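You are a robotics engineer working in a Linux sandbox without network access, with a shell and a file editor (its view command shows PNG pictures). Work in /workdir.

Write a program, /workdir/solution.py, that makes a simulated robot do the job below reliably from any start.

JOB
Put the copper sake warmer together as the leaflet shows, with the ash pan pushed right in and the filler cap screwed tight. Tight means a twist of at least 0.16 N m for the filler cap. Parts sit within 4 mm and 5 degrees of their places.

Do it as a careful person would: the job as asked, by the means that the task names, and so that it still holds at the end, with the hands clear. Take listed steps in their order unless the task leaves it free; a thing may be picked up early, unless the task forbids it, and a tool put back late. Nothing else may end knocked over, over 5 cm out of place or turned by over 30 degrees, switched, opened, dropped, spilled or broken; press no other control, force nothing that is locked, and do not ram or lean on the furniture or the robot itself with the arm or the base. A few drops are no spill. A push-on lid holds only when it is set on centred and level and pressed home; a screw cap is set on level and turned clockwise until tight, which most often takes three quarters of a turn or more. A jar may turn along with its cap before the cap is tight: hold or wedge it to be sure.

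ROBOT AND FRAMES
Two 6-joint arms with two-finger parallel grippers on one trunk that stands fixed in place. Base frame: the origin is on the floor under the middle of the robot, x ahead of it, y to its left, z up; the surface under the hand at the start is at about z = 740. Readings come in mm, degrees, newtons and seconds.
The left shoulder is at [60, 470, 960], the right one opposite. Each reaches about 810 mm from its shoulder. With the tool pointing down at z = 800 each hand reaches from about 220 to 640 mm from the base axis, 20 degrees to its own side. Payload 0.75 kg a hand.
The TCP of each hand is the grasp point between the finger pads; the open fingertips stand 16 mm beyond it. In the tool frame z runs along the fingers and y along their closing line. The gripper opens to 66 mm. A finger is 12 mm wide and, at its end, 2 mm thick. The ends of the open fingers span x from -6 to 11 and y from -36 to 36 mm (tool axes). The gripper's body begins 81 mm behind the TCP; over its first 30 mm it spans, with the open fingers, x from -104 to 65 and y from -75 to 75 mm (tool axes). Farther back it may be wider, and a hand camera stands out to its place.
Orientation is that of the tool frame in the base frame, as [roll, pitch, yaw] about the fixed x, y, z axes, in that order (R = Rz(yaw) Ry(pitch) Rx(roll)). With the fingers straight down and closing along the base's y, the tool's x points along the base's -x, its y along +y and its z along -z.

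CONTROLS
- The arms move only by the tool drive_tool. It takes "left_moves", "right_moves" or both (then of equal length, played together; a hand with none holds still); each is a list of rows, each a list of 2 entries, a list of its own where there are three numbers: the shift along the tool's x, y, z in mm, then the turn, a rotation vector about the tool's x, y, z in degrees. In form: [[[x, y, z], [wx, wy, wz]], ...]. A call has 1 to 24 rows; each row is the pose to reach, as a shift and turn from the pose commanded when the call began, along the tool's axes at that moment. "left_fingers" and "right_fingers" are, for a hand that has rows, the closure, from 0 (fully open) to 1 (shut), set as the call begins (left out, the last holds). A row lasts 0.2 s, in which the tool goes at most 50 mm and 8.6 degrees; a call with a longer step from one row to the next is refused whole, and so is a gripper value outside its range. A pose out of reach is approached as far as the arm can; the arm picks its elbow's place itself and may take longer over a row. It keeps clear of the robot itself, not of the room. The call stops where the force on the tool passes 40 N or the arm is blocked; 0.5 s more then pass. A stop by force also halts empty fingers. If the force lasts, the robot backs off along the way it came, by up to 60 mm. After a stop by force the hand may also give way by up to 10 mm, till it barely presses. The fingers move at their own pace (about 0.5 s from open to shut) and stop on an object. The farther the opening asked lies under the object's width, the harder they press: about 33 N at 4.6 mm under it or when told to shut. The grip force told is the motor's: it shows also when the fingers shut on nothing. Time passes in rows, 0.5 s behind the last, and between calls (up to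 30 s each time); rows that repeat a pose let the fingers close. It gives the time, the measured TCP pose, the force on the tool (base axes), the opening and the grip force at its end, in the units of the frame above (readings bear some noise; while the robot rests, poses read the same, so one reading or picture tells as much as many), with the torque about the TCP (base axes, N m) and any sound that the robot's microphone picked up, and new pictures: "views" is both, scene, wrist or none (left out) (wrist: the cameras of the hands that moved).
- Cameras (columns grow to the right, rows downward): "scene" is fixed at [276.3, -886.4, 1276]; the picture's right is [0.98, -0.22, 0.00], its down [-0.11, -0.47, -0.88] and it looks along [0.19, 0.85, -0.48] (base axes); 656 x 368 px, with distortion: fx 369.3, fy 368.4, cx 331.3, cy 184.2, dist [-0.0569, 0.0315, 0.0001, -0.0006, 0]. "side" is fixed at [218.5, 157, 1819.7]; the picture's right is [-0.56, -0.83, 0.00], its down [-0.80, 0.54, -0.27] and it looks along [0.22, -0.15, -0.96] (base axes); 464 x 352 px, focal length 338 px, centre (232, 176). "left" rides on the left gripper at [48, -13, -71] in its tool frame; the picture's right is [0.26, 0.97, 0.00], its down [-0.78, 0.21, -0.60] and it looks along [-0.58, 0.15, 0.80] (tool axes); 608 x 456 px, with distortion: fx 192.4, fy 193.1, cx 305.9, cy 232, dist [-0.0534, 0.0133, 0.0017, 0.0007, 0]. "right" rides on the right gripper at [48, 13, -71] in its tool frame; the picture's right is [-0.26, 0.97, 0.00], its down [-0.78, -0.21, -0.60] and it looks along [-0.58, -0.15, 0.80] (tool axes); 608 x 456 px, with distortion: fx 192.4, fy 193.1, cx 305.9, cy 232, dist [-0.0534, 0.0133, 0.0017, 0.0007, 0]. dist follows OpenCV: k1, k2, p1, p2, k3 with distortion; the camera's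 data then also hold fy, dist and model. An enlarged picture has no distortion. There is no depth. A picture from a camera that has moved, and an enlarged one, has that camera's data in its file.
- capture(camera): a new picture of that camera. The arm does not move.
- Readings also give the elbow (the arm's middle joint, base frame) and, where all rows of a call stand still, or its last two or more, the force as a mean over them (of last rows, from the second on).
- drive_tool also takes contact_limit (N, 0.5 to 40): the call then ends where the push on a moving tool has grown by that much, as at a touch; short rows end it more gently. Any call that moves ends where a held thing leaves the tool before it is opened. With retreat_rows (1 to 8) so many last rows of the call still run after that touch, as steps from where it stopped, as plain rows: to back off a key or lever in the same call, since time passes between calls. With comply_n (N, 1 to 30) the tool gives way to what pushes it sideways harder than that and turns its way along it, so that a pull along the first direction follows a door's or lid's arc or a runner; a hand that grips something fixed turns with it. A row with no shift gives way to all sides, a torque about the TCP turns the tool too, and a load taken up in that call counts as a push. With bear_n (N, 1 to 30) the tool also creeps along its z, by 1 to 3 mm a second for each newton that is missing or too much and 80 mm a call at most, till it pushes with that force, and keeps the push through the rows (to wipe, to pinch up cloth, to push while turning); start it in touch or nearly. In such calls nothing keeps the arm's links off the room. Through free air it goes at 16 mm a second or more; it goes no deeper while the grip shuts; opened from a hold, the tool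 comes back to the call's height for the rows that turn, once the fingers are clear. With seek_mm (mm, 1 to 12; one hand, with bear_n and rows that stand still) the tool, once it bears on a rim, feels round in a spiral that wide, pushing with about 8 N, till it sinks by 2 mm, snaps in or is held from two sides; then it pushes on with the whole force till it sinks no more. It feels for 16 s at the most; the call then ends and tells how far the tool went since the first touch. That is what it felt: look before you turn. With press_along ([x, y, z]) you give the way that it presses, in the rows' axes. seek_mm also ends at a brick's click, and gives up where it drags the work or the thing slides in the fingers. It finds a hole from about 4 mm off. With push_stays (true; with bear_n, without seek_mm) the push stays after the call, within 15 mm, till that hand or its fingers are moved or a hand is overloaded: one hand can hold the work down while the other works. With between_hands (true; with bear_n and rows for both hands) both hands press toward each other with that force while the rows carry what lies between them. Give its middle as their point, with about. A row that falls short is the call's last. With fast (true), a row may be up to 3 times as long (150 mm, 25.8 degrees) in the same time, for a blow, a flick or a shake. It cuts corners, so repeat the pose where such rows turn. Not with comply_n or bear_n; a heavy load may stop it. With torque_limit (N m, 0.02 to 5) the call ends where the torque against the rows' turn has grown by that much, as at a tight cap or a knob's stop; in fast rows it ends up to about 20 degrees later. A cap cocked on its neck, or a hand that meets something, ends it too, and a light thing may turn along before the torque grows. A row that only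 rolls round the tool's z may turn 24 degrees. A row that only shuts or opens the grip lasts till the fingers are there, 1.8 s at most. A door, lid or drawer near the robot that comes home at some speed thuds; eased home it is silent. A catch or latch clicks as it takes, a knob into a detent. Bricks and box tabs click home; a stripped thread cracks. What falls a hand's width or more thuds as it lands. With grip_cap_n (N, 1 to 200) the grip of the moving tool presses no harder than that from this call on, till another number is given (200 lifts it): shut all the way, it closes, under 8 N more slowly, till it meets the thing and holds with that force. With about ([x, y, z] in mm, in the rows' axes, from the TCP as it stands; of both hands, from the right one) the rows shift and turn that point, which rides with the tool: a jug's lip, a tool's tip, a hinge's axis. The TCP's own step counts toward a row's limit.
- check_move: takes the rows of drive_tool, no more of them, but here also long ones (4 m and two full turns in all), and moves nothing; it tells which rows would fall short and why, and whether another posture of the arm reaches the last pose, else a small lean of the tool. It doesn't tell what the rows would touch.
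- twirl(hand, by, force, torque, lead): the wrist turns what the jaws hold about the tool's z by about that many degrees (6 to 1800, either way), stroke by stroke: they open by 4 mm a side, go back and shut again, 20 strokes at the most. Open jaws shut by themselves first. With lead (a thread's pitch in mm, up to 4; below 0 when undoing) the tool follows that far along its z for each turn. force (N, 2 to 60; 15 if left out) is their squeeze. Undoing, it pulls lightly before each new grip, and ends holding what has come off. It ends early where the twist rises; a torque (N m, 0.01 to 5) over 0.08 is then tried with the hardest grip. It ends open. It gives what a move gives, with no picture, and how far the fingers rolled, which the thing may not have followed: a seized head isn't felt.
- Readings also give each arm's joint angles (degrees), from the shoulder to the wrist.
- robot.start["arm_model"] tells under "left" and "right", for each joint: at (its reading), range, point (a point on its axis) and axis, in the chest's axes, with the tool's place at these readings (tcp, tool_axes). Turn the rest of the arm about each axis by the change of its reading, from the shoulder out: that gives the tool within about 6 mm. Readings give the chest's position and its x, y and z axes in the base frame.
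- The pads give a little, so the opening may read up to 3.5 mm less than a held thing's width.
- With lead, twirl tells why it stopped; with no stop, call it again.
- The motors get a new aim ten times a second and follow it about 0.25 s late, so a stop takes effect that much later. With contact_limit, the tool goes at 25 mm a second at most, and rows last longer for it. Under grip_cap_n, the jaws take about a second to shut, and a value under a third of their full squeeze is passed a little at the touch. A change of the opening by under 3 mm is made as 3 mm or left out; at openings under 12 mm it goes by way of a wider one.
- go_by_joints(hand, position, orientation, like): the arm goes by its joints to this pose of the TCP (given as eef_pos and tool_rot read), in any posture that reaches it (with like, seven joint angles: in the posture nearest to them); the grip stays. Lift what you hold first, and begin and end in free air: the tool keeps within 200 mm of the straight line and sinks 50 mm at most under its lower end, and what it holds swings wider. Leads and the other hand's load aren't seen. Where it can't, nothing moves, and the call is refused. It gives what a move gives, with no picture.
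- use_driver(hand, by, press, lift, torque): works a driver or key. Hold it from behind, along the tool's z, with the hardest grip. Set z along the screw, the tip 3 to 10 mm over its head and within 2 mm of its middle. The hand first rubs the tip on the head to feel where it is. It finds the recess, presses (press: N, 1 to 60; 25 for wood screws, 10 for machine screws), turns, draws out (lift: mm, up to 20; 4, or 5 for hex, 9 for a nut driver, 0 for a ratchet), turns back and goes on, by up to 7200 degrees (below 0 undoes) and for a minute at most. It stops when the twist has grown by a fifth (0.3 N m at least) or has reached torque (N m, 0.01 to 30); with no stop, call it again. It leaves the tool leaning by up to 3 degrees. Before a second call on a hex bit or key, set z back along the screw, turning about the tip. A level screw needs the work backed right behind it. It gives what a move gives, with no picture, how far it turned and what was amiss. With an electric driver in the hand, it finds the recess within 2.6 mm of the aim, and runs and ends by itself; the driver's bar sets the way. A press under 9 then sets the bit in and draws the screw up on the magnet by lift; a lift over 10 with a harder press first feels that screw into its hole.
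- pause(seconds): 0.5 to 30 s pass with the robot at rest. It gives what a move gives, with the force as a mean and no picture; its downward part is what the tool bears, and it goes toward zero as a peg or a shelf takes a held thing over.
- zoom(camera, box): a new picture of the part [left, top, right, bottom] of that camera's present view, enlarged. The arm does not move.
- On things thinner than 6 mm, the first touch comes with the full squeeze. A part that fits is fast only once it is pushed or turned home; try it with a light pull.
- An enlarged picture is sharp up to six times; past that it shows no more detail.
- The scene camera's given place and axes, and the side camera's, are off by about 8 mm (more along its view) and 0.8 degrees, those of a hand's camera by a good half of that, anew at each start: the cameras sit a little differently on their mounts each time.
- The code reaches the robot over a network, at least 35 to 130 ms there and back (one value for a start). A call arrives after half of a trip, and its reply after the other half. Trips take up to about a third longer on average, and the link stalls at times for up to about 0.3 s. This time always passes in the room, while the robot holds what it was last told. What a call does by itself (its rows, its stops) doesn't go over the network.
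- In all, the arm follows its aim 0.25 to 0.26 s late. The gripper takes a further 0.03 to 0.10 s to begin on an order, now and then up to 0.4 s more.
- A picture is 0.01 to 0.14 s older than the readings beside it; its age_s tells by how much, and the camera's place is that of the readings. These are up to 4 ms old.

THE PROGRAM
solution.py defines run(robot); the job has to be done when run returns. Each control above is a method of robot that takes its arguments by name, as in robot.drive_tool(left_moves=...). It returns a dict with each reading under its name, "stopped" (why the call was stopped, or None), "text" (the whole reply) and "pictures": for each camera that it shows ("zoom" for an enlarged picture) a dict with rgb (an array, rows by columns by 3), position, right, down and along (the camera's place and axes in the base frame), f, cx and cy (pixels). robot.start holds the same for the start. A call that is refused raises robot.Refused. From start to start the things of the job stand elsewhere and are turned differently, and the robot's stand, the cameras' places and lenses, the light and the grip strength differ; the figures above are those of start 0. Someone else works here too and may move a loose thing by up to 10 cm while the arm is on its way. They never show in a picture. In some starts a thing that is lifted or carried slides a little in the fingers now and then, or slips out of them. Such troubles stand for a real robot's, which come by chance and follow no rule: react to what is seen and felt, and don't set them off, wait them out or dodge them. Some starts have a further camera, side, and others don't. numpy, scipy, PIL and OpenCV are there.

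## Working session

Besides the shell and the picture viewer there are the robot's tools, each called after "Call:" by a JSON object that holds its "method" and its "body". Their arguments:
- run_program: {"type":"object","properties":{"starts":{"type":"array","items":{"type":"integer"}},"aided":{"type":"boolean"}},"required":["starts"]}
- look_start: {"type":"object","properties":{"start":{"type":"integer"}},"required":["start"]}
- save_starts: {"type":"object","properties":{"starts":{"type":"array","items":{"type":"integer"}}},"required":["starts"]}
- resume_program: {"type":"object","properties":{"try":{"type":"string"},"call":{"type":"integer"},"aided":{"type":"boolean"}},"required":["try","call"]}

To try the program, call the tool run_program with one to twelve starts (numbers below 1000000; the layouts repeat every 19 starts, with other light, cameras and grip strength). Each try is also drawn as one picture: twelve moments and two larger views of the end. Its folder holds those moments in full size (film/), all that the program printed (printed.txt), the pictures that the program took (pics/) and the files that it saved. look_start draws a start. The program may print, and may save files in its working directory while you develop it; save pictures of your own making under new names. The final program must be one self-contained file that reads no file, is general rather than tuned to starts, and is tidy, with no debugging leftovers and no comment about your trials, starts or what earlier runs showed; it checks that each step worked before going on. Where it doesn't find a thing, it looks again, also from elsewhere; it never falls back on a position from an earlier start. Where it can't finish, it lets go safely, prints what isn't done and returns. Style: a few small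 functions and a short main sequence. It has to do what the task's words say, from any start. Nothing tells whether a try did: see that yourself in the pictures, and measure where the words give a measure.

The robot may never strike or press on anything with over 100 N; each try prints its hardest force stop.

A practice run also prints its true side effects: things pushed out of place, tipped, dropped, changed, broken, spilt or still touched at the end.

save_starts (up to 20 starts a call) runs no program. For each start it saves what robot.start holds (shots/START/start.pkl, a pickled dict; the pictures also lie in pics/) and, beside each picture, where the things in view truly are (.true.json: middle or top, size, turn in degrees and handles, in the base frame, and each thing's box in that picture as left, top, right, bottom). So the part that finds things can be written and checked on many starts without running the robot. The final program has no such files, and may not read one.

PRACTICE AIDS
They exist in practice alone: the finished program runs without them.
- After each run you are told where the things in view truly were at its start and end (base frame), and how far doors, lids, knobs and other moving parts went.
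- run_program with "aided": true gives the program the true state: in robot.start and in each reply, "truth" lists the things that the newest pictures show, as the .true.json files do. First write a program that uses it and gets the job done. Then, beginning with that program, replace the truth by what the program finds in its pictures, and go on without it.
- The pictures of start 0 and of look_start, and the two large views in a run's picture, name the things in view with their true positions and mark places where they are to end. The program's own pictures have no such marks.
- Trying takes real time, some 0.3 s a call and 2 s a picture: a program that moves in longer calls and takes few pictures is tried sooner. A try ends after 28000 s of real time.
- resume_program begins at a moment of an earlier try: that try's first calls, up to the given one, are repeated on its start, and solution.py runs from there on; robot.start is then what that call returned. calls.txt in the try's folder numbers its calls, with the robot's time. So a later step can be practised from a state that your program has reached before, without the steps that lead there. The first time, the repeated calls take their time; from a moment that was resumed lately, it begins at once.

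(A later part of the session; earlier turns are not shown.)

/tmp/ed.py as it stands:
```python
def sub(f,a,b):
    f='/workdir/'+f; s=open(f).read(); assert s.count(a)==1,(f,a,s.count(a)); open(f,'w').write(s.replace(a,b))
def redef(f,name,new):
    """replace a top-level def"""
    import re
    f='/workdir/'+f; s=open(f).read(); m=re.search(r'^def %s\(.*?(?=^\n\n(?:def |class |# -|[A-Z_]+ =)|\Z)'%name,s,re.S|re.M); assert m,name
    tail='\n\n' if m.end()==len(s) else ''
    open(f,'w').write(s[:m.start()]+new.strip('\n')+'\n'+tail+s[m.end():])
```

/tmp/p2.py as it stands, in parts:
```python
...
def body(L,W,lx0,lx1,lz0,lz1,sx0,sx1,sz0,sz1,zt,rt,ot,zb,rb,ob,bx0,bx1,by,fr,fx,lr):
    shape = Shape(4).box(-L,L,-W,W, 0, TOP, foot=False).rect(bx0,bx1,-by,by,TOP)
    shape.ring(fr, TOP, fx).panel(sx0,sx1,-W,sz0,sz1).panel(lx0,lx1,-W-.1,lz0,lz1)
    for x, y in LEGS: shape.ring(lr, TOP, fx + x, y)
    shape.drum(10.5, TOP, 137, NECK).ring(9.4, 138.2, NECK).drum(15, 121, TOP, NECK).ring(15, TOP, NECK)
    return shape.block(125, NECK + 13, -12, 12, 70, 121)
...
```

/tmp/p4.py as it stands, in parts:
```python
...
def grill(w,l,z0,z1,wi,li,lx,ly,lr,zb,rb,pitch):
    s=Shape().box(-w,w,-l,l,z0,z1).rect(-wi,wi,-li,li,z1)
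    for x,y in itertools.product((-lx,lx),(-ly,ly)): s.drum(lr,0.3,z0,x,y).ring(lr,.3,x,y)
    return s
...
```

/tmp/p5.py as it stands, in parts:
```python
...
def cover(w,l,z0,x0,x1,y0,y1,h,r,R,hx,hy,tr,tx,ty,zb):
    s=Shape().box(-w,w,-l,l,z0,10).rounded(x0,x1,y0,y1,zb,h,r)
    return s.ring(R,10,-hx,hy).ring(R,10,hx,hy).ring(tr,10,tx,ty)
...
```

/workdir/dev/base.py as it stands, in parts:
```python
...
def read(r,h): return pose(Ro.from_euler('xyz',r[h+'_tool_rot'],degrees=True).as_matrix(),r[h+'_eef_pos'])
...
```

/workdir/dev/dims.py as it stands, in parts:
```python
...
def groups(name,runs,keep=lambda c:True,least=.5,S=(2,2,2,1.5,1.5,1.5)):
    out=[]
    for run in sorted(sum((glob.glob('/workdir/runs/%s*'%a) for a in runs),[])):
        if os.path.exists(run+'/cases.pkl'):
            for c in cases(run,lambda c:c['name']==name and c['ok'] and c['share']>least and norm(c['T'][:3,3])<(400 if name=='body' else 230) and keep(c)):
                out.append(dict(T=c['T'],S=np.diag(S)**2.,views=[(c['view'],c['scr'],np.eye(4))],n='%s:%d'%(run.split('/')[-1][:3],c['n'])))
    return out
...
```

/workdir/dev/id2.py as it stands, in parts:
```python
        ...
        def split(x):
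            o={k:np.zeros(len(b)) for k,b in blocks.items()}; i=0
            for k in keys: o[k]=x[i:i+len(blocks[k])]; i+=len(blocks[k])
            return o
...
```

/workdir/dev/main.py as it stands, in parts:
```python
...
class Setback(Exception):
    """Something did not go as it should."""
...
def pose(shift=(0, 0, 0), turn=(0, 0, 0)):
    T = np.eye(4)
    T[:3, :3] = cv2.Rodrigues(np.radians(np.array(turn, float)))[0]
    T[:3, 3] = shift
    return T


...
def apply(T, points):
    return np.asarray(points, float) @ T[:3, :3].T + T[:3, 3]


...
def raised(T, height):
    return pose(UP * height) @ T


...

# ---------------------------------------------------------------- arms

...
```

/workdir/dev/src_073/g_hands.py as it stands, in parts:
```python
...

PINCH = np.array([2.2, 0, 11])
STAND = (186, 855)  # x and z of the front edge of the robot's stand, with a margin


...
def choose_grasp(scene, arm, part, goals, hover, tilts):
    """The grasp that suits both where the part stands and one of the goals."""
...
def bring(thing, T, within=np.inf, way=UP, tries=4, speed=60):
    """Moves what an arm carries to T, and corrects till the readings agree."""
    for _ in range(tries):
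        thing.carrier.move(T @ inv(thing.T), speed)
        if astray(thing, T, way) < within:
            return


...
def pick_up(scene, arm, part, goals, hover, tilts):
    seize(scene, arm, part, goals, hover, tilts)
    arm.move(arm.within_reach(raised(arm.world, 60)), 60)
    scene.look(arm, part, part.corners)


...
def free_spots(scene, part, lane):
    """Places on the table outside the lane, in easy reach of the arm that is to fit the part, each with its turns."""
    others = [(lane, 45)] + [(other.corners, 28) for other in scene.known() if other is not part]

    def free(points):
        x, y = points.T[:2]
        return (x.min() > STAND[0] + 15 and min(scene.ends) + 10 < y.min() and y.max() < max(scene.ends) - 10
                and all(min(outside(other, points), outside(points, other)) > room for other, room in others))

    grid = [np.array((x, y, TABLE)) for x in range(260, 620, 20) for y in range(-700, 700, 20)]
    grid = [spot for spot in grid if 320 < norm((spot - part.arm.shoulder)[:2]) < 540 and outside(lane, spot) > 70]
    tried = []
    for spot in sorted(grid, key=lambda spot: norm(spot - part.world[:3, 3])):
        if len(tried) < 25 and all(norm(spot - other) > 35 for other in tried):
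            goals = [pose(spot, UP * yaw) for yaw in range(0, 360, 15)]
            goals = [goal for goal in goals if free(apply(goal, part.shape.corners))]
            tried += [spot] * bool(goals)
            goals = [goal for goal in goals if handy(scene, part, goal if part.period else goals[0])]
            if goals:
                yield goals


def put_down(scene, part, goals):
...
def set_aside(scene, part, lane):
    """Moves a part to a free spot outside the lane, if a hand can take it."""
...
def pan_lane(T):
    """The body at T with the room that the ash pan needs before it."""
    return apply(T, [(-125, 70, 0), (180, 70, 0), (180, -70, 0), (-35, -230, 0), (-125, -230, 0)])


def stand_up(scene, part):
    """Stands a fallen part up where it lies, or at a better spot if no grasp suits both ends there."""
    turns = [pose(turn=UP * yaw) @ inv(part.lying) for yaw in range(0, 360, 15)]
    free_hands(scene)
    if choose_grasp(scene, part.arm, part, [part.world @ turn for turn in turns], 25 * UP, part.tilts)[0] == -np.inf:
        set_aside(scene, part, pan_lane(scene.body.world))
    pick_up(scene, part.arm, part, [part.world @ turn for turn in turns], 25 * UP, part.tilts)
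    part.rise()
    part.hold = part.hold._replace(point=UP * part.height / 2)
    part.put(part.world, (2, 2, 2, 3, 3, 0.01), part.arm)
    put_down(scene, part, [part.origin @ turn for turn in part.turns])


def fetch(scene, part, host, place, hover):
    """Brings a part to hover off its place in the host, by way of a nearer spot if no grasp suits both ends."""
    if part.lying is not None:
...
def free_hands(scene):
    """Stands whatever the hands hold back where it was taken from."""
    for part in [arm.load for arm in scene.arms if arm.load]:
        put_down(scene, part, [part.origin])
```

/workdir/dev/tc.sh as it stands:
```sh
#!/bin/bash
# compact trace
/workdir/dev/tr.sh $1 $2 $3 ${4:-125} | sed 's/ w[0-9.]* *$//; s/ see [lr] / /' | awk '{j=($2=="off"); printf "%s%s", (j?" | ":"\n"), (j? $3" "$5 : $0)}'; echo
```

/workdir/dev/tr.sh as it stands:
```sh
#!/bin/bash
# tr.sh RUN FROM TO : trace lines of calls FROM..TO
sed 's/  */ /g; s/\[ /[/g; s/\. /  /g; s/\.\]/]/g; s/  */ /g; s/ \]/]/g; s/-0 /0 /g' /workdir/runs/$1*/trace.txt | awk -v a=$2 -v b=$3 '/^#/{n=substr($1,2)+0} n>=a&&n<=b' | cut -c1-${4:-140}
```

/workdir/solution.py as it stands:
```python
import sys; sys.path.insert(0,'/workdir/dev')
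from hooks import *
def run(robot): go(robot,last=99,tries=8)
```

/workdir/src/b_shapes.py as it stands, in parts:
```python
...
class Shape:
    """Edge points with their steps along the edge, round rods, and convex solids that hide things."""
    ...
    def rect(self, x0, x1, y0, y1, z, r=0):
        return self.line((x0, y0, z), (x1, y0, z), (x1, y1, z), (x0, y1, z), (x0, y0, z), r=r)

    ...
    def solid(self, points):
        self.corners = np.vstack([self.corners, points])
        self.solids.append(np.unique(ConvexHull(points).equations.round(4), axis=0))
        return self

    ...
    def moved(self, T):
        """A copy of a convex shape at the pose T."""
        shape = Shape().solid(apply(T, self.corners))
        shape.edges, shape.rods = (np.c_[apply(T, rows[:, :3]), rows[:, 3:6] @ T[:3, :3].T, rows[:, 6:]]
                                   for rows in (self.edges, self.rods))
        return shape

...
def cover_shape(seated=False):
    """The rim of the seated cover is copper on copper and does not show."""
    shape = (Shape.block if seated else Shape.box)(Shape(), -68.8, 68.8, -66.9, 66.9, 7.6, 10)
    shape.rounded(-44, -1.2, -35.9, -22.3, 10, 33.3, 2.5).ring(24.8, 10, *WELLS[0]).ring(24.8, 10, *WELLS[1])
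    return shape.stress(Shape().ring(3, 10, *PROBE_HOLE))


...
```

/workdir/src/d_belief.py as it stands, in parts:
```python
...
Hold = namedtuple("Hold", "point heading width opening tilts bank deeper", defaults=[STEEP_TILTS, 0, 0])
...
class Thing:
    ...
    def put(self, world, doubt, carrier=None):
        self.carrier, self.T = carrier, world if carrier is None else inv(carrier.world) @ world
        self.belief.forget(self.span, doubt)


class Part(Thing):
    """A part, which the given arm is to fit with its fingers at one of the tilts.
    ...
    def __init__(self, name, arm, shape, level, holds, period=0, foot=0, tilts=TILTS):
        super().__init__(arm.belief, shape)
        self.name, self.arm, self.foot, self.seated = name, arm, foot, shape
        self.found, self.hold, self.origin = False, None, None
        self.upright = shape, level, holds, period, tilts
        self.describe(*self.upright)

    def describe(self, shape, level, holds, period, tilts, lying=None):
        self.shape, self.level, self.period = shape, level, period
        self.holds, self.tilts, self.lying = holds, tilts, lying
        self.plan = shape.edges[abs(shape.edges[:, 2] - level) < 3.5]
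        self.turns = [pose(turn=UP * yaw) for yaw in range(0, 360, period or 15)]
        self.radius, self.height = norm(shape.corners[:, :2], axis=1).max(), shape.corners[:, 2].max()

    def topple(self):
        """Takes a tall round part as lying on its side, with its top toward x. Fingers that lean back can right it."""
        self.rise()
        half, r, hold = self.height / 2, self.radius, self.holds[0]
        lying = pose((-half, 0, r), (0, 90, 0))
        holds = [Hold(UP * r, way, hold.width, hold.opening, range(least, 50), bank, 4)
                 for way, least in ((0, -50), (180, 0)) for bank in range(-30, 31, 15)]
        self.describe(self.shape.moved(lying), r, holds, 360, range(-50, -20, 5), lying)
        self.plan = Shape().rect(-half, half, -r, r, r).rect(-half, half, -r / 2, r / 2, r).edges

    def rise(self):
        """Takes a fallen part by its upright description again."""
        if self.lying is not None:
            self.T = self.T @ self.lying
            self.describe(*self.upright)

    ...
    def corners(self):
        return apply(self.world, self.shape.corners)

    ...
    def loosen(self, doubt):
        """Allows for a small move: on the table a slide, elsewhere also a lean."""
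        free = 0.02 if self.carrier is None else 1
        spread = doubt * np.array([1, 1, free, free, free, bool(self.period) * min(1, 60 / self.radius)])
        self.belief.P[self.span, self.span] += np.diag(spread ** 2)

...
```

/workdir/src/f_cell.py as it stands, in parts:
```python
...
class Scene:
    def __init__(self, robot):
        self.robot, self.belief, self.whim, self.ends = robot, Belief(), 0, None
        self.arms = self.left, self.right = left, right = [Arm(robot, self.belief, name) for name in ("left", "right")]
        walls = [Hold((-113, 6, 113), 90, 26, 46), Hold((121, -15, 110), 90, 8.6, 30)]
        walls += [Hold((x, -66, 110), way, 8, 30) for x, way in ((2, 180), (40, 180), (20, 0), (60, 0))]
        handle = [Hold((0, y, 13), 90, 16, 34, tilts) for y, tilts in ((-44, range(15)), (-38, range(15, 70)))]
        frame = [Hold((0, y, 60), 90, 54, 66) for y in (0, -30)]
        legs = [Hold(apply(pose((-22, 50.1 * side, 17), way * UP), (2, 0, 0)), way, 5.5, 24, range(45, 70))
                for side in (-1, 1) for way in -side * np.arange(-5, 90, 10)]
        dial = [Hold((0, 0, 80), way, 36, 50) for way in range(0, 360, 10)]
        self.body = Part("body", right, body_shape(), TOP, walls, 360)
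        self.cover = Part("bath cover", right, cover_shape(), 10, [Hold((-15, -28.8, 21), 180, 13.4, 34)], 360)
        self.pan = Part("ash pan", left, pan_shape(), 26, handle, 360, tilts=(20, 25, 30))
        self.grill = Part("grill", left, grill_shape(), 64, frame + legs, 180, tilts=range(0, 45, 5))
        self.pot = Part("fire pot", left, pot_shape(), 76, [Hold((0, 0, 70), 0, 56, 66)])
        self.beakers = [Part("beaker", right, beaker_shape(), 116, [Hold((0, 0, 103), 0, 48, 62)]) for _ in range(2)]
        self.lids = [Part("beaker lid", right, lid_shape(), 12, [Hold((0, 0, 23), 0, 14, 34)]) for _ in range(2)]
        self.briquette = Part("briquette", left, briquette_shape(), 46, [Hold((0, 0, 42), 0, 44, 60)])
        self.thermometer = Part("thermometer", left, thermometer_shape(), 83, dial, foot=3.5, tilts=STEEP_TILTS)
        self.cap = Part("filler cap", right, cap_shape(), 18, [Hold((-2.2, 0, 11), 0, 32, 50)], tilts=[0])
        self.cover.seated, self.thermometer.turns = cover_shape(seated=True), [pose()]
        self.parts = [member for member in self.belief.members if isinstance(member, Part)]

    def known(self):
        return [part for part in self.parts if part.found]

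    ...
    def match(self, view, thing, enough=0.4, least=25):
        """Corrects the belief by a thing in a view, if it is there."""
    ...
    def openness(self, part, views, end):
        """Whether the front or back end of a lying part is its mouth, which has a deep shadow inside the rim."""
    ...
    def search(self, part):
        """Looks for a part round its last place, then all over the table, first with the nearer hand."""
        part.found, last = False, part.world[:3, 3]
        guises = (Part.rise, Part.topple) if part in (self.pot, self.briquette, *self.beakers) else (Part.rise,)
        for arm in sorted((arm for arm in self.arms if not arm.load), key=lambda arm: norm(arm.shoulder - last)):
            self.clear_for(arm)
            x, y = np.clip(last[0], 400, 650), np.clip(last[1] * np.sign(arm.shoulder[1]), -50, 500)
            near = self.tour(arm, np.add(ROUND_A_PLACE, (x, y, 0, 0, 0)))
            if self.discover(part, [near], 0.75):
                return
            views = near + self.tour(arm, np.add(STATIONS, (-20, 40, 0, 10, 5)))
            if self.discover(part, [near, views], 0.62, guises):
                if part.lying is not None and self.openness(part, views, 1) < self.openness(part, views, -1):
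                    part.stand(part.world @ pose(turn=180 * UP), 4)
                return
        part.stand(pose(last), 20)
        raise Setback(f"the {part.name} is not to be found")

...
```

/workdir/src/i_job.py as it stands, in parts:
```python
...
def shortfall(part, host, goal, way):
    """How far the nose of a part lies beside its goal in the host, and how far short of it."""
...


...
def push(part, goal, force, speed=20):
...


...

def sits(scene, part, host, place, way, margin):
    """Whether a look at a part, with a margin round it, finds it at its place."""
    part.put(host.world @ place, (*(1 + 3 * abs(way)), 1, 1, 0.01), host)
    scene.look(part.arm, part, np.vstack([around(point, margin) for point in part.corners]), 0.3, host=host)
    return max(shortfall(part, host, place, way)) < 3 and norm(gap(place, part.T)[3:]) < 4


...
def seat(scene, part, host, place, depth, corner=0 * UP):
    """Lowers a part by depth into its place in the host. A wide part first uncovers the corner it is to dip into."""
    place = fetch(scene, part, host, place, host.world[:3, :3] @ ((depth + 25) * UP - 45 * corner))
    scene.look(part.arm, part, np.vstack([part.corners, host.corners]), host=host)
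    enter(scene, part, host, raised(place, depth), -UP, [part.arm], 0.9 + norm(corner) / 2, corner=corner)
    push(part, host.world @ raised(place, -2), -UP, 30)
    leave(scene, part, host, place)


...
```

View /workdir/runs/074_start69/film.png

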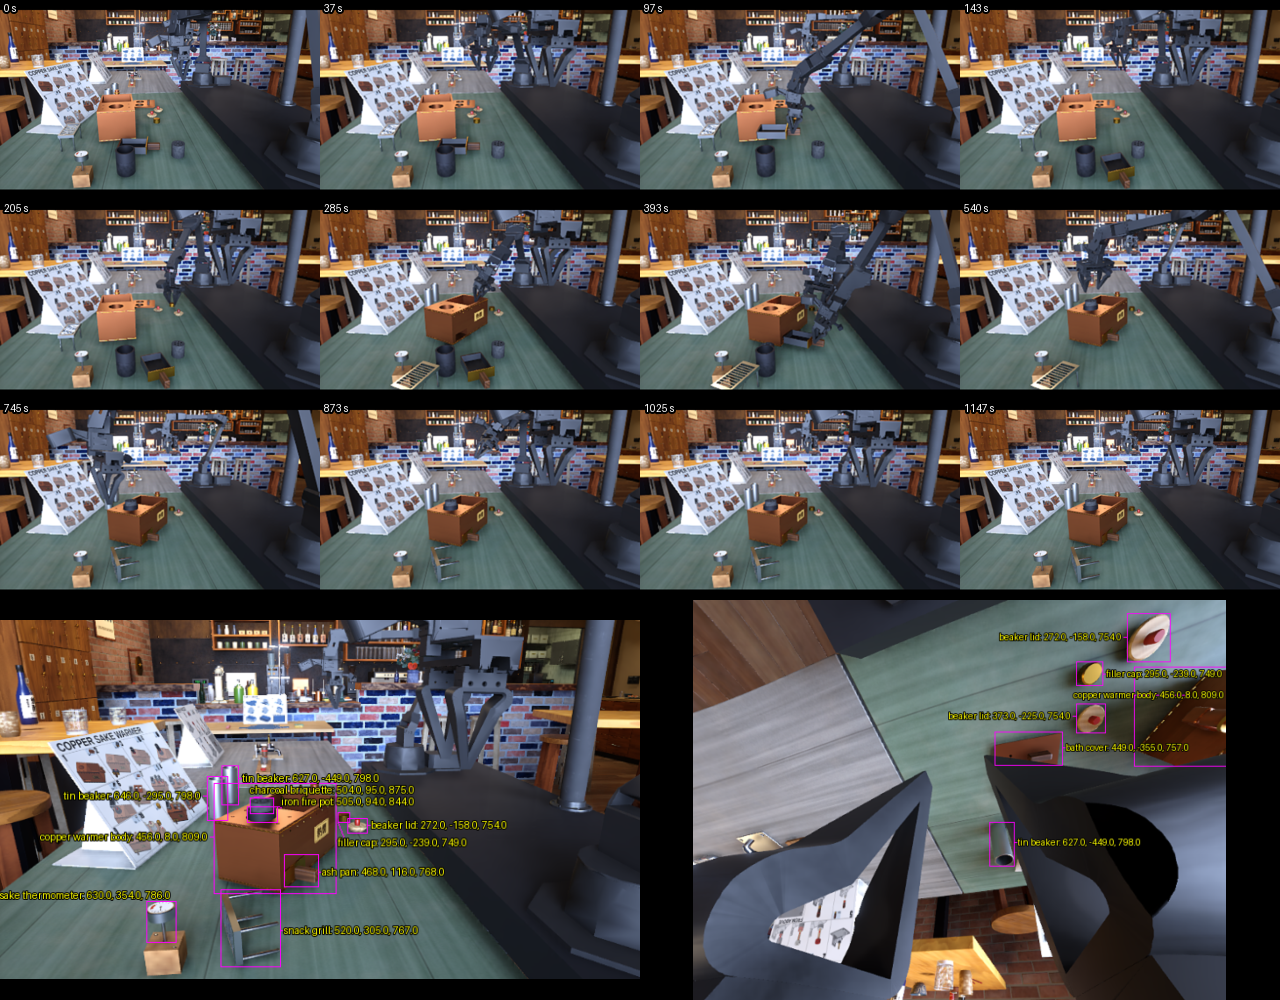

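View /workdir/runs/074_start75/film.png

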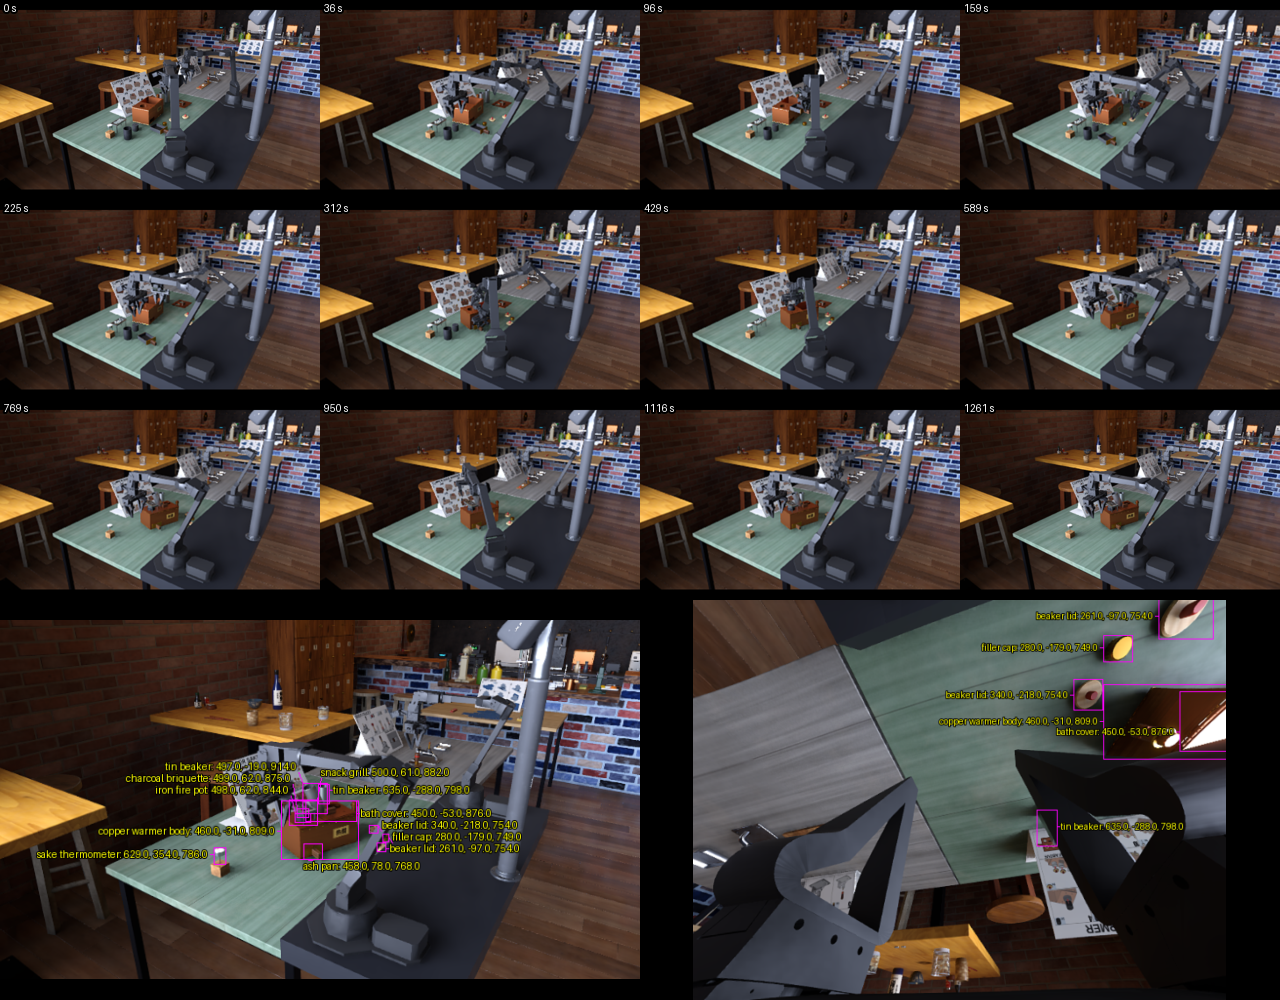

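```bash
cd /workdir/runs; for d in 05[0-3]_* 063_* 073_* 074_*; do grep -a -A3 "left the tool" $d/trace.txt | grep -a -E "left the tool|SETBACK" | sed 's/  */ /g; s/miss.*STOP//; s/(left hand.*//; s/(right hand.*//' | tr '\n' ' ' | sed "s/^/$d /"; echo; done | grep -v '^$' | cut -c1-200
```

```text
050_start26 #152 mv r [ 0. 0. -134.]  w 8  #152 SETBACK the bath cover is not where it was 
051_start30 #42 mv l [ 1. -3. -132.]  ow 6  #42 SETBACK the ash pan is not where it was 
051_start38 #141 mv r [ 0. 0. 60.]  w 7  #141 SETBACK the filler cap is not where it was 
053_start43 #59 mv r [ 0. 0. 60.]  w 7  #59 SETBACK the beaker is not where it was 
053_start46 #436 mv r [ 0. 0. 138.]  w 4  #436 SETBACK the beaker is not where it was 
053_start55 #191 mv l [ 0. 0. 60.]  ow 7  #191 SETBACK the ash pan is not where it was 
063_start52 #246 mv l [ 0. 0. 103.]  ow 6  #246 SETBACK the fire pot is not where it was #400 mv l [ 0. 0. 60.]  ow 7  #400 SETBACK the fire pot is not where it was 
073_start60 #105 mv r [ 0. 0. 97.]  w 5  #105 SETBACK the filler cap is not where it was #322 mv l [ 0. 0. 60.]  ow 7  #322 SETBACK the fire pot is not where it was 
074_start69 #367 mv l [ 0. 0. 60.]  ow 7  #367 SETBACK the grill is not where it was 
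074_start70 #664 mv r [ 0. 0. 60.]  w 6  #664 SETBACK the filler cap is not where it was 
074_start75 #303 mv l [ 0. 0. 60.]  ow 7  #303 SETBACK the grill is not where it was grep: 052_start32/trace.txt: No such file or directory
```

```bash
cd /workdir/runs/074_start75; python3 -c "
import cv2,numpy as np
ims=[cv2.resize(cv2.imread('ov/%03d.jpg'%n),(608,456)) for n in (424,426,431)]
import glob
l=sorted(glob.glob('ov/*.jpg')); k=[x for x in l if int(x[3:6])>431][0]; print(k); ims.append(cv2.resize(cv2.imread(k),(608,456)))
cv2.imwrite('/tmp/a.png',np.vstack([np.hstack(ims[:2]),np.hstack(ims[2:])]))"
```

```text
ov/433.jpg
```

View /tmp/a.png

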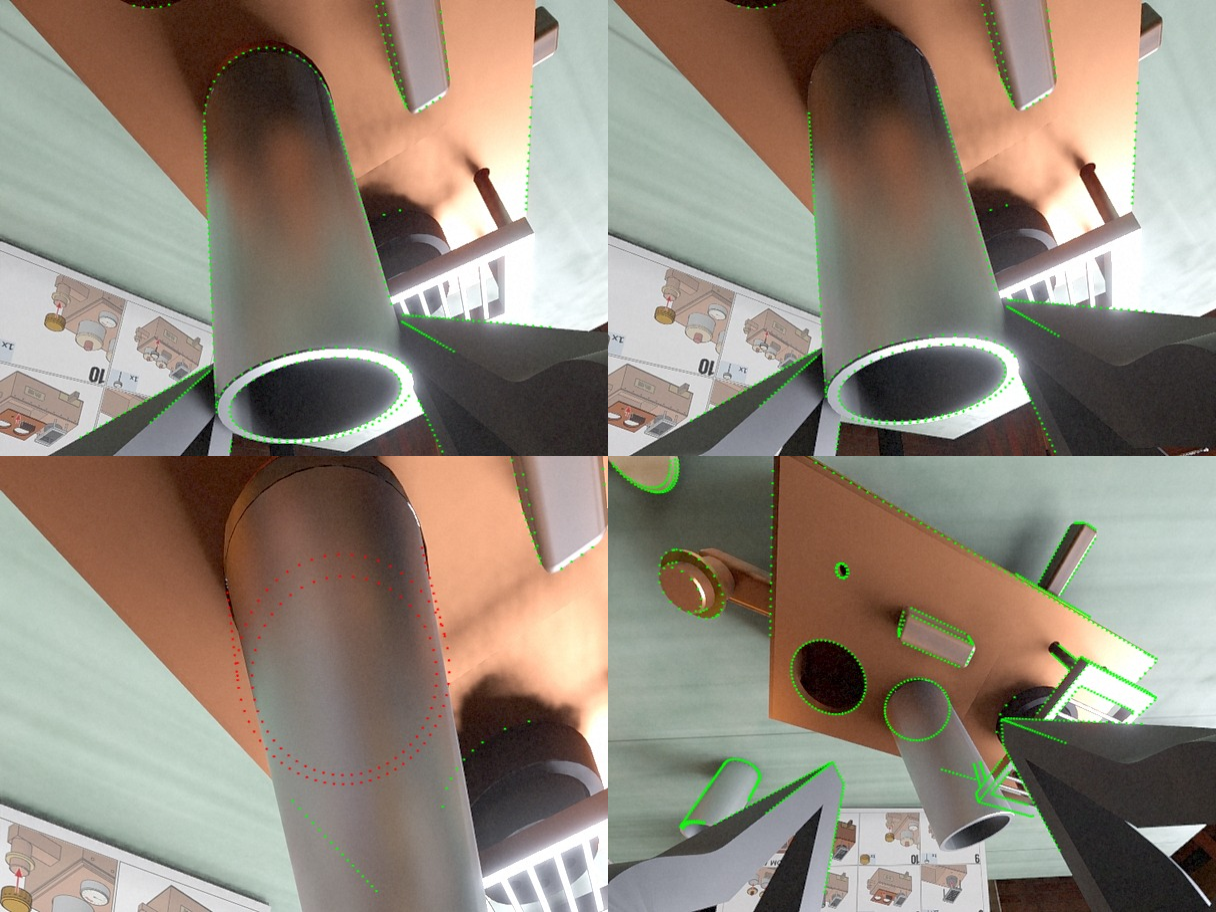

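```bash
cd /workdir/runs; cat > /tmp/st.py <<'EOF'
import glob,re,collections,numpy as np
E=collections.defaultdict(list)
for d in sorted(sum([glob.glob(p) for p in ('05[013]_*','063_*','073_*','074_*')],[])):
    L=open(d+'/trace.txt').read().split('\n')
    for i,l in enumerate(L):
        m=re.match(r'#(\d+) leave (.*)',l)
        if m and 'pan' not in l and 'cap' not in l:
            mv=[x for x in L[i-4:i] if ' mv ' in x][-1]; off=[x for x in L[i-5:i] if ' off ' in x][-1]
            miss=np.array(re.search(r'miss \[(.*?)\]',mv).group(1).split(),float); F=np.array(re.search(r'F \[(.*?)\]',mv).group(1).split(),float)
            b,s=map(float,re.search(r'off (\S+) short (\S+)',off).groups())
            E[m.group(2)].append((b,s,np.linalg.norm(miss[:2]),miss[2],F[2],d[4:]+'#'+m.group(1)))
for k,v in E.items():
    a=np.array([x[:5] for x in v]); print(k,len(v))
    for j,n in enumerate(('beside','short','missxy','missz','Fz')): print('   ',n,np.percentile(a[:,j],[0,5,50,90,95,100]).round(1), [x[5] for x in sorted(v,key=lambda x:-x[j])[:2]], np.sort(a[:,j])[-4:].round(1))
EOF
python3 /tmp/st.py
```

```text
fire pot body 52
    beside [0.4 1.1 1.5 1.9 2.1 2.2] ['start45#309', 'start56#261'] [2.1 2.1 2.1 2.2]
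    short [-11.   -9.7  -6.7  -3.5  -3.3  -3.2] ['start30#342', 'start31#283'] [-3.3 -3.2 -3.2 -3.2]
    missxy [0.2 0.3 1.1 1.6 2.  2.2] ['start75#238', 'start63#281'] [1.9 2.  2.1 2.2]
    missz [1.5 2.  2.7 3.1 3.3 3.8] ['start47#254', 'start72#259'] [3.3 3.4 3.5 3.8]
    Fz [ 0.   1.   4.   8.   8.4 12. ] ['start40#354', 'start39#256'] [ 8.  9. 10. 12.]
briquette fire pot 52
    beside [0.8 0.9 1.4 1.9 2.  3.5] ['start23#265', 'start26#362'] [2.  2.  2.  3.5]
    short [-12.2 -10.8  -7.8  -5.4  -5.1  -4.4] ['start64#323', 'start34#268'] [-5.1 -5.1 -4.6 -4.4]
    missxy [0.  0.4 1.  2.  2.4 3.3] ['start49#351', 'start64#323'] [2.3 2.5 3.1 3.3]
    missz [0.9 1.5 2.1 2.7 3.  5.2] ['start26#362', 'start23#265'] [2.9 3.1 3.4 5.2]
    Fz [ 0.  3.  9. 12. 12. 13.] ['start55#365', 'start54#343'] [12. 12. 13. 13.]
grill body 51
    beside [0.8 1.2 1.5 1.7 1.8 2. ] ['start37#399', 'start55#393'] [1.7 1.8 1.9 2. ]
    short [-11.1 -10.2  -7.3  -5.2  -4.6  -3.7] ['start26#391', 'start73#380'] [-4.9 -4.3 -4.1 -3.7]
    missxy [0.2 0.3 0.8 1.4 1.5 1.8] ['start70#443', 'start45#377'] [1.5 1.6 1.6 1.8]
    missz [1.4 1.6 2.3 2.8 2.9 3.3] ['start55#393', 'start74#355'] [2.8 3.  3.1 3.3]
    Fz [ 2.   4.5  9.  12.  12.5 15. ] ['start72#314', 'start43#342'] [12. 13. 13. 15.]
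bath cover body 51
    beside [0.7 0.8 1.2 1.9 2.  2.4] ['start34#353', 'start47#388'] [2.  2.1 2.1 2.4]
    short [-6.4 -6.3 -5.4 -3.9 -3.6 -3.4] ['start75#394', 'start26#424'] [-3.6 -3.6 -3.5 -3.4]
    missxy [0.1 0.1 0.9 1.4 1.6 2.2] ['start50#402', 'start35#426'] [1.6 1.6 1.8 2.2]
    missz [2.1 2.4 3.  4.1 4.2 5. ] ['start56#396', 'start75#394'] [4.2 4.2 4.7 5. ]
    Fz [-6. -3.  2.  7.  9. 13.] ['start37#430', 'start42#371'] [ 9.  9. 10. 13.]
beaker bath cover 97
    beside [0.9 1.1 1.9 2.5 2.9 3.2] ['start56#524', 'start74#469'] [3.  3.  3.2 3.2]
    short [-11.2 -10.   -6.8  -5.1  -4.8  -3.4] ['start43#434', 'start25#400'] [-3.9 -3.6 -3.5 -3.4]
    missxy [ 0.   0.2  1.1  2.2  2.6 18.6] ['start75#427', 'start64#453'] [ 2.8  2.9  3.  18.6]
    missz [-4.4  1.3  2.5  3.6  3.8 57.4] ['start75#427', 'start60#541'] [ 4.1  4.2  4.5 57.4]
    Fz [ 1.   3.   6.   9.   9.2 28. ] ['start75#427', 'start37#500'] [10. 10. 12. 28.]
beaker lid beaker 102
    beside [0.1 0.3 1.  2.  2.1 2.7] ['start43#487', 'start36#491'] [2.1 2.4 2.5 2.7]
    short [-7.8 -7.1 -6.6 -5.8 -5.5 -4.4] ['start61#551', 'start47#508'] [-5.2 -4.9 -4.6 -4.4]
    missxy [0.1 0.3 0.8 1.5 2.  2.6] ['start67#512', 'start57#475'] [2.2 2.4 2.5 2.6]
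    missz [1.2 1.8 2.4 2.9 3.3 3.5] ['start35#551', 'start56#580'] [3.5 3.5 3.5 3.5]
    Fz [-2.   0.   4.  10.  11.9 13. ] ['start61#551', 'start24#481'] [12. 12. 12. 13.]
thermometer bath cover 48
    beside [0.6 1.2 2.8 3.5 3.8 4.1] ['start74#610', 'start61#651'] [3.7 3.8 3.9 4.1]
    short [-14.3 -12.4  -9.7  -6.6  -6.1  -4. ] ['start42#525', 'start29#640'] [-6.1 -6.1 -4.5 -4. ]
    missxy [0.1 0.3 0.9 1.6 1.7 1.9] ['start23#506', 'start44#519'] [1.7 1.7 1.7 1.9]
    missz [1.2 1.8 3.  3.9 4.2 4.6] ['start35#619', 'start76#541'] [4.1 4.2 4.4 4.6]
    Fz [ 4.   6.4 11.  13.  13.  15. ] ['start76#541', 'start39#504'] [13. 13. 14. 15.]
```

```bash
cd /workdir/dev; cat fall.sh drop.sh; sed -n '150,400p' hooks.py; cd ../runs; grep -a -l "left the tool" */trace.txt | while read f; do grep -a -A3 "left the tool" $f | grep -a -o "the [a-z ]* is not where" | sed "s|^|${f%%/*} |"; done | awk '{print $3,$4}' | sort | uniq -c
```

```text
#!/bin/bash
# fall.sh RUN STEP PARTINDEX "yaws"
D=$(ls -d /workdir/runs/$1*|head -1); grep -h "CHECKPOINT $2\$" $D/trace.txt
printf "import sys; sys.path.insert(0,'/workdir/dev')\nfrom hooks import *\ndef run(robot): go_fallen(robot,'$D/ck_$2.pkl',$2,$3,[$4])\n" > /workdir/solution.py
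#!/bin/bash
# drop.sh RUN STEP PARTINDEX "height,(dx,dy),last"
D=$(ls -d /workdir/runs/$1*|head -1); grep -h "CHECKPOINT $2\$" $D/trace.txt
printf "import sys; sys.path.insert(0,'/workdir/dev')\nfrom hooks import *\ndef run(robot): go_drop(robot,'$D/ck_$2.pkl',$2,$3,$4)\n" > /workdir/solution.py
_disc=Scene.discover
def discover(s,part,tours,enough,*a):
    ST['sup']=[]; r=_disc(s,part,tours,enough,*a); say('  discover',part.name,enough,r,part.world[:2,3].round(),sorted(ST['sup'])[::-1][:4]); return r
Scene.discover=discover
_open=Scene.openness
def openness(s,part,views,end):
    r=_open(s,part,views,end); say('  openness',end,'%.2f'%r); return r
Scene.openness=openness
def lay_down(S,part,yaw):
    """practice only: leans a part past its tipping point and lets go"""
    arm=part.arm; T0=part.world; lean={'beaker':35,'fire pot':50,'briquette':60}[part.name]
    goals=[pose(T0[:3,3]+[dx,0,part.radius*np.sin(np.radians(lean))+3],UP*yaw)@pose(turn=(0,lean,0))@t for t in part.turns for dx in (0,-40,-80)]
    M.pick_up(S,arm,part,goals,25*UP,STEEP_TILTS); g=M.carry(S,part,goals,25*UP); M.bring(part,g,speed=40); M.let_go(arm,66)
    print('laid',part.name,g[:3,3].round(),round(heading(g[:,2]))); part.put(T0,[1]*6)
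def go_fallen(robot,ck,step,index,yaws):
    S=begin(robot,ck); part=S.parts[index]
    with guard():
        for yaw in yaws:
            lay_down(S,part,yaw); M.recover(S,Missing(part)); print('found',part.lying is not None,part.world[:3,3].round(),round(heading(part.world[:,0])))
            def up():
                if part.lying is not None: M.stand_up(S,part)
            e=M.persist(S,up,3); print('stood',e,part.world[:3,3].round())
        print(M.persist(S,list(M.steps(S))[step][1],3))
        M.persist(S,partial(M.withdraw,S),2)
def go_drop(robot,ck,step,index,height,shift=(0,0),last=None):
    """practice only: lets a part fall from a height, then goes on"""
    S=begin(robot,ck); part=S.parts[index]; arm=part.arm
    with guard():
        M.pick_up(S,arm,part,[pose((430,250*np.sign(arm.shoulder[1]),900))@t for t in Part.__dict__.get('x',[pose(turn=UP*a) for a in range(0,360,30)])],25*UP,range(0,35,5))
        arm.move(arm.within_reach(pose((*shift,height-60))@arm.world)); arm.grip(arm.opening+8); arm.call('pause',seconds=3)
        if last is None:
            arm.move(raised(arm.world,60)); S.tour(arm,[(part.world[0,3]-70,abs(part.world[1,3]),1000,0,10)]); return
        print('dropped at',ST['R'].n+ST['base'])
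        def first():
            if not first.done: first.done=True; raise Missing(part)
            list(M.steps(S))[step][1]()
        first.done=False; print(M.persist(S,first,5)); M.persist(S,partial(M.withdraw,S),2)
      4 ash pan
      2 bath cover
      3 beaker is
      4 filler cap
      5 fire pot
      2 grill is
```

```bash
cd /workdir/dev; cat > _e.py <<'EOF'
from ed import *
sub('src/b_shapes.py', '''        """A copy of a convex shape at the pose T."""
        shape = Shape().solid(apply(T, self.corners))
''', '''        """A copy of the shape at the pose T."""
        shape = Shape()
        shape.corners, shape.solids = apply(T, self.corners), [planes @ inv(T) for planes in self.solids]
''')
sub('src/d_belief.py', '''        self.found, self.hold, self.origin = False, None, None
''', '''        self.found, self.hold, self.origin, self.fallen = False, None, None, None
''')
s=open('/workdir/src/d_belief.py').read()
a=s.index('    def topple(self):'); b=s.index('    def rise(self):')
s=s[:a]+'''    def topple(self):
        """Takes a tall part as lying on its side, with its top toward x. Fingers that lean back can right it."""
        self.rise()
        level, outline, holds = self.fallen
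        lying = pose((-self.height / 2, 0, self.shape.corners[:, 0].max()), (0, 90, 0))
        self.describe(self.shape.moved(lying), level, holds, 360, range(-50, -20, 5), lying)
        self.plan = outline.edges

'''+s[b:]
a=s.index('# ---------------------------------------------------------------- arms') if '- arms' in s else len(s)
s=s[:a]+'''def fallen_drum(part):
    """The height and outline at which a round part shows when it lies on its side, and the holds on it."""
    half, r, hold = part.height / 2, part.radius, part.holds[0]
    holds = [Hold(UP * r, way, hold.width, hold.opening, range(least, 50), bank, 4)
             for way, least in ((0, -50), (180, 0)) for bank in range(-30, 31, 15)]
    return r, Shape().rect(-half, half, -r, r, r).rect(-half, half, -r / 2, r / 2, r), holds


def fallen_grill():
    """The same for the grill, which is moved by its frame and righted by an upper leg."""
    outline, holds = Shape().rect(22, 32, -56, 56, 52), [Hold((27, 0, 50), way, 10, 30) for way in (-90, 90)]
    for side in (-1, 1):
        outline.rect(-32, 22, 47.3 * side, 53 * side, 52)
        holds += [Hold((-15, 50.1 * side, 47), 0, 5.5, 24, range(-45, -20), -side * bank) for bank in range(0, 50, 15)]
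    return 52, outline, holds


'''+s[a:]
open('/workdir/src/d_belief.py','w').write(s)
sub('src/f_cell.py', '''        self.cover.seated, self.thermometer.turns = cover_shape(seated=True), [pose()]
''', '''        self.cover.seated, self.thermometer.turns = cover_shape(seated=True), [pose()]
        self.grill.fallen = fallen_grill()
        for part in (self.pot, self.briquette, *self.beakers):
            part.fallen = fallen_drum(part)
''')
sub('src/f_cell.py', "if part in (self.pot, self.briquette, *self.beakers) else (Part.rise,)", "if part.fallen else (Part.rise,)")
sub('src/f_cell.py', '''                if part.lying is not None and self.openness(part, views, 1) < self.openness(part, views, -1):
''', '''                hollow = part.lying is not None and part in (self.pot, *self.beakers)
                if hollow and self.openness(part, views, 1) < self.openness(part, views, -1):
''')
redef('src/g_hands.py','stand_up','''
def stand_up(scene, part):
    """Stands a fallen part up where it lies, or at a better spot if no grasp suits both ends there."""
    def goals():
        return [part.world @ turn @ inv(part.lying) for turn in TURNS]

    free_hands(scene)
    if choose_grasp(scene, part.arm, part, goals(), 25 * UP, part.tilts)[0] == -np.inf:
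        set_aside(scene, part, pan_lane(scene.body.world))
    pick_up(scene, part.arm, part, goals(), 25 * UP, part.tilts)
    part.rise()
    part.hold = part.hold._replace(point=UP * part.height / 2)
    part.put(part.world, (2, 2, 2, 3, 3, 0.01), part.arm)
    put_down(scene, part, [part.origin @ turn for turn in TURNS])
''')
sub('src/g_hands.py', "PINCH = np.array([2.2, 0, 11])\n", "PINCH = np.array([2.2, 0, 11])\nTURNS = [pose(turn=UP * yaw) for yaw in range(0, 360, 15)]\n")
sub('src/g_hands.py', "goals = [pose(spot, UP * yaw) for yaw in range(0, 360, 15)]", "goals = [pose(spot) @ turn for turn in TURNS]")
sub('src/i_job.py', '''def sits(scene''', '''def sink(part, host, place, depth):
    """Lowers a part whose nose is in, stage by stage; one that binds on the way is drawn out again."""
    for height in np.linspace(depth - 5, -2, int(depth / 22) + 2)[1:]:
        push(part, host.world @ raised(place, height), -UP, 30)
        if shortfall(part, host, raised(place, height), -UP)[1] > 7:
            bring(part, host.world @ raised(place, depth + 25), speed=30)
            part.loosen(2)
            raise Setback(f"the {part.name} binds")


def sits(scene''')
sub('src/i_job.py', "    push(part, host.world @ raised(place, -2), -UP, 30)\n    leave", "    sink(part, host, place, depth)\n    leave")
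EOF
python3 _e.py; tail -30 ../src/d_belief.py | head -40; awk 'length>120{print FILENAME":"FNR": "length": "$0}' ../src/*.py; grep -n "go_missing" -A3 hooks.py | head -5; grep -a "CHECKPOINT [56]$" ../runs/074_start69/trace.txt;  grep -a "CHECKPOINT 7$" ../runs/074_start75/trace.txt; sed -n '364,369p' ../runs/074_start69/calls.txt | cut -c1-150
```

```text
    def loosen(self, doubt):
        """Allows for a small move: on the table a slide, elsewhere also a lean."""
        free = 0.02 if self.carrier is None else 1
        spread = doubt * np.array([1, 1, free, free, free, bool(self.period) * min(1, 60 / self.radius)])
        self.belief.P[self.span, self.span] += np.diag(spread ** 2)

    def stand(self, world, doubt):
        """Says that the part stands on the table at about this pose."""
        upright = pose((*world[:2, 3], TABLE + self.foot), UP * heading(world[:, 0]))
        loose = 2 if self.foot else 0.1
        self.put(upright, (doubt, doubt, 2 * loose, loose, loose, min(doubt, 6) if self.period else 0.01))


def fallen_drum(part):
    """The height and outline at which a round part shows when it lies on its side, and the holds on it."""
    half, r, hold = part.height / 2, part.radius, part.holds[0]
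    holds = [Hold(UP * r, way, hold.width, hold.opening, range(least, 50), bank, 4)
             for way, least in ((0, -50), (180, 0)) for bank in range(-30, 31, 15)]
    return r, Shape().rect(-half, half, -r, r, r).rect(-half, half, -r / 2, r / 2, r), holds


def fallen_grill():
    """The same for the grill, which is moved by its frame and righted by an upper leg."""
    outline, holds = Shape().rect(22, 32, -56, 56, 52), [Hold((27, 0, 50), way, 10, 30) for way in (-90, 90)]
    for side in (-1, 1):
        outline.rect(-32, 22, 47.3 * side, 53 * side, 52)
        holds += [Hold((-15, 50.1 * side, 47), 0, 5.5, 24, range(-45, -20), -side * bank) for bank in range(0, 50, 15)]
    return 52, outline, holds


132:def go_missing(robot,ck,call,index,first,last,tries=3):
133-    """resumes after a part has slipped"""
134-    S=begin(robot,ck); ST['base']=call
135-    for a in S.arms: a.command=a.reading
#354 CHECKPOINT 5
#398 CHECKPOINT 7
364 557.1 s drive_tool
365 558.5 s drive_tool
366 560.0 s drive_tool
367 562.7 s drive_tool
368 563.9 s drive_tool
369 565.5 s drive_tool
```

```bash
cd /workdir; printf "import sys; sys.path.insert(0,'/workdir/dev')\nfrom hooks import *\ndef run(robot): go_missing(robot,'/workdir/runs/074_start69/ck_5.pkl',367,3,5,5,3)\n" > solution.py
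```

```text
(no output)
```

Call:
{"method": "resume_program", "body": {"try": "074_start69", "call": 367}}

```text
start 69: the program ran to its end; ended at 708 s after 81 calls; force stops 0; side effects: none; picture: runs/075_start69/film.png
truly, at the start (base frame, mm): copper warmer body middle [572.0, -37.0, 809.0], turned -85.0 degrees; ash pan middle [476.0, 184.0, 755.0], turned -97.0 degrees; iron fire pot middle [515.0, 319.0, 778.0], turned -81.0 degrees; charcoal briquette middle [347.0, 243.0, 763.0], turned -99.0 degrees; snack grill middle [729.0, 125.0, 772.0], turned 2.0 degrees; bath cover middle [449.0, -355.0, 757.0], turned -94.0 degrees; tin beaker middle [646.0, -295.0, 798.0], turned -91.0 degrees; beaker lid middle [412.0, -146.0, 754.0], turned -85.0 degrees; tin beaker middle [627.0, -449.0, 798.0], turned -109.0 degrees; beaker lid middle [373.0, -225.0, 754.0], turned -97.0 degrees; sake thermometer middle [629.0, 354.0, 786.0], turned -90.0 degrees; filler cap middle [394.0, -65.0, 749.0], turned -84.0 degrees
truly, at the end (base frame, mm): copper warmer body middle [456.0, 8.0, 809.0], turned -120.0 degrees; ash pan middle [468.0, 116.0, 768.0], turned -120.0 degrees; iron fire pot middle [505.0, 94.0, 844.0], turned -111.0 degrees; charcoal briquette middle [504.0, 95.0, 875.0], turned -119.0 degrees; snack grill middle [506.0, 95.0, 882.0], turned -120.0 degrees; bath cover middle [449.0, -355.0, 757.0], turned -94.0 degrees; tin beaker middle [646.0, -295.0, 798.0], turned -91.0 degrees; beaker lid middle [272.0, -158.0, 754.0], turned -70.0 degrees; tin beaker middle [627.0, -449.0, 798.0], turned -109.0 degrees; beaker lid middle [373.0, -225.0, 754.0], turned -97.0 degrees; sake thermometer middle [630.0, 354.0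, 786.0], turned -88.0 degrees; filler cap middle [295.0, -239.0, 749.0], turned -98.0 degrees
#367 the grill is not where it was
```

```bash
cd /workdir; dev/tc.sh 075_start69 367 425 130 | cut -c1-170
```

```text
#367 SETBACK the grill is not where it was
#367 recover
#368 mv l [0 0 0] miss [0 0 -0.1 0 0 0] F [3 -1 1]
#369 grip 50 -> 50.2
#370 mv l [-5 -8 44] miss [0.5 0.5 -3.8 -0.1 0.6 0.1] F [1 0 -7]
#377 discover grill 0.75 False [754 202] [(0.33, False, 518, 314), (0.26, False, 534, 218), (0.25, False, 610, 334), (0.25, False,
#389 grill 0.60 n302 [-0.3 -0.5 0 0 0 0]
#389 discover grill 0.62 True [524 307] [(0.64, True, 524, 308), (0.62, True, 524, 310), (0.36, False, 456, -238), (0.35, False, 5
#389 draw_near
#389 seat grill body
#389 stand_up grill
#389 take left grill tilt55 hd0
#390 grip 24 -> 24.2
#391 mv l [0 0 62] miss [1 -1.5 1 0.2 -0.3 0.2] F [0 1 -6]
#392 mv l [167 13 -1] miss [2 -1.1 -3.8 -0.2 1.1 0] F [-16 -2 -4]
#393 mv l [-2 1 -206] miss [-0.8 -1.4 -2.2 -0.3 0 0] F [-3 -2 3]
#394 grill 0.74 n164 [-0.4 1.3 0.7 -0.2 -0.1 0.1]
#395 mv l [1 2 -38] miss [2.6 -0.7 1.6 0.3 -0.2 -0.2] F [-13 -1 5]
#396 grill 0.68 n182 [0 -0.1 -0.5 0.1 0 -0.1]
#397 mv l [-2 1 -3] miss [1.1 0.6 -0.1 -0.1 -0.4 -0.3] F [4 1 3]
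#398 grill 0.66 n179 [0 0.1 -0.2 0 0 -0]
#399 mv l [-15 -25 -21] miss [-2 1 -2.2 0.2 0.3 0] F [15 2 -8]
#400 mv l [2 -1 2] miss [1.3 0.8 0.4 0.2 -0.1 0.1] F [1 0 -7]
#401 mv l [-1 -1 -0] miss [0.9 -0.2 1.1 -0.2 -0.1 0.1] F [13 1 -7]
#402 grip 0 -> 4.9
#403 mv l [0 0 60] miss [0.6 -0.2 -2.2 0.1 0.4 0.2] F [9 0 -8]
#404 grill 0.65 n115 [-0.6 -0.2 -1.5 0.5 0.7 0.3]
#404 carry grill
#405 mv l [0 0 215] miss [-2.1 0 -3.7 0 0.3 0.1] F [-6 0 -6]
#406 mv l [20 4 2] miss [-1.4 2 5.1 -0.1 -0.2 -0.1] F [12 1 -1]
#407 mv l [21 2 -3] miss [0.7 0.1 0.2 0 -0.7 -0.3] F [6 0 3]
#408 mv l [-1 0 -277] miss [2.4 0 2.5 -0.2 -0.2 0.5] F [-10 -1 4]
#409 grill 0.55/0.54/0.54 n122 [-0.4 0.6 -2.4 2 1.6 0.1]
#410 mv l [-1 0 -28] miss [-0.8 -2.3 0.5 0.1 0 -0.4] F [-10 -2 3]
#411 mv l [0 0 0] miss [0.1 0 0 0 0 -0] F [-10 -1 3]
#412 grip 24 -> 23.9
#413 mv l [0 30 29] miss [0.5 0 -1.1 -0.4 0 -0] F [1 -1 -7]
#414 grill 0.59/0.59/0.59 n235 [-1.7 -0.1 -0.7 0 0.1 0.1]
#414 take left grill tilt15 hd90
#415 grip 66 -> 65.5
#416 mv l [0 0 291] miss [-1.3 0.5 0.3 0.3 0 0] F [3 0 -5]
#417 mv l [-2 -2 -2] miss [-0.8 0.1 2 0 -0.4 0] F [1 1 -6]
#418 mv l [-2 -3 -4] miss [1 -0.5 -0.8 0.2 0.1 0.3] F [-12 3 -6]
#419 mv l [-40 -108 5] miss [-1.5 -0.8 0.2 0.4 -0.1 -0.2] F [-11 7 -8]
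#420 mv l [2 1 -218] miss [0.3 -0.1 -0.2 -0.1 0.1 0.2] F [2 -2 4]
#421 grill 0.73 n343 [1.1 0.6 0.2 0 0 -0.2]
#422 mv l [1 0 -39] miss [-0.5 0.2 -1 0.2 0.1 0.1] F [2 -1 4]
#423 grill 0.83 n342 [-0.1 0.1 0.3 0 -0.1 0.1]
#424 mv l [3 3 -16] miss [0.2 1 -0.3 0.3 0.2 0.1] F [0 -1 4]
#425 grip 0 -> 53.3
```

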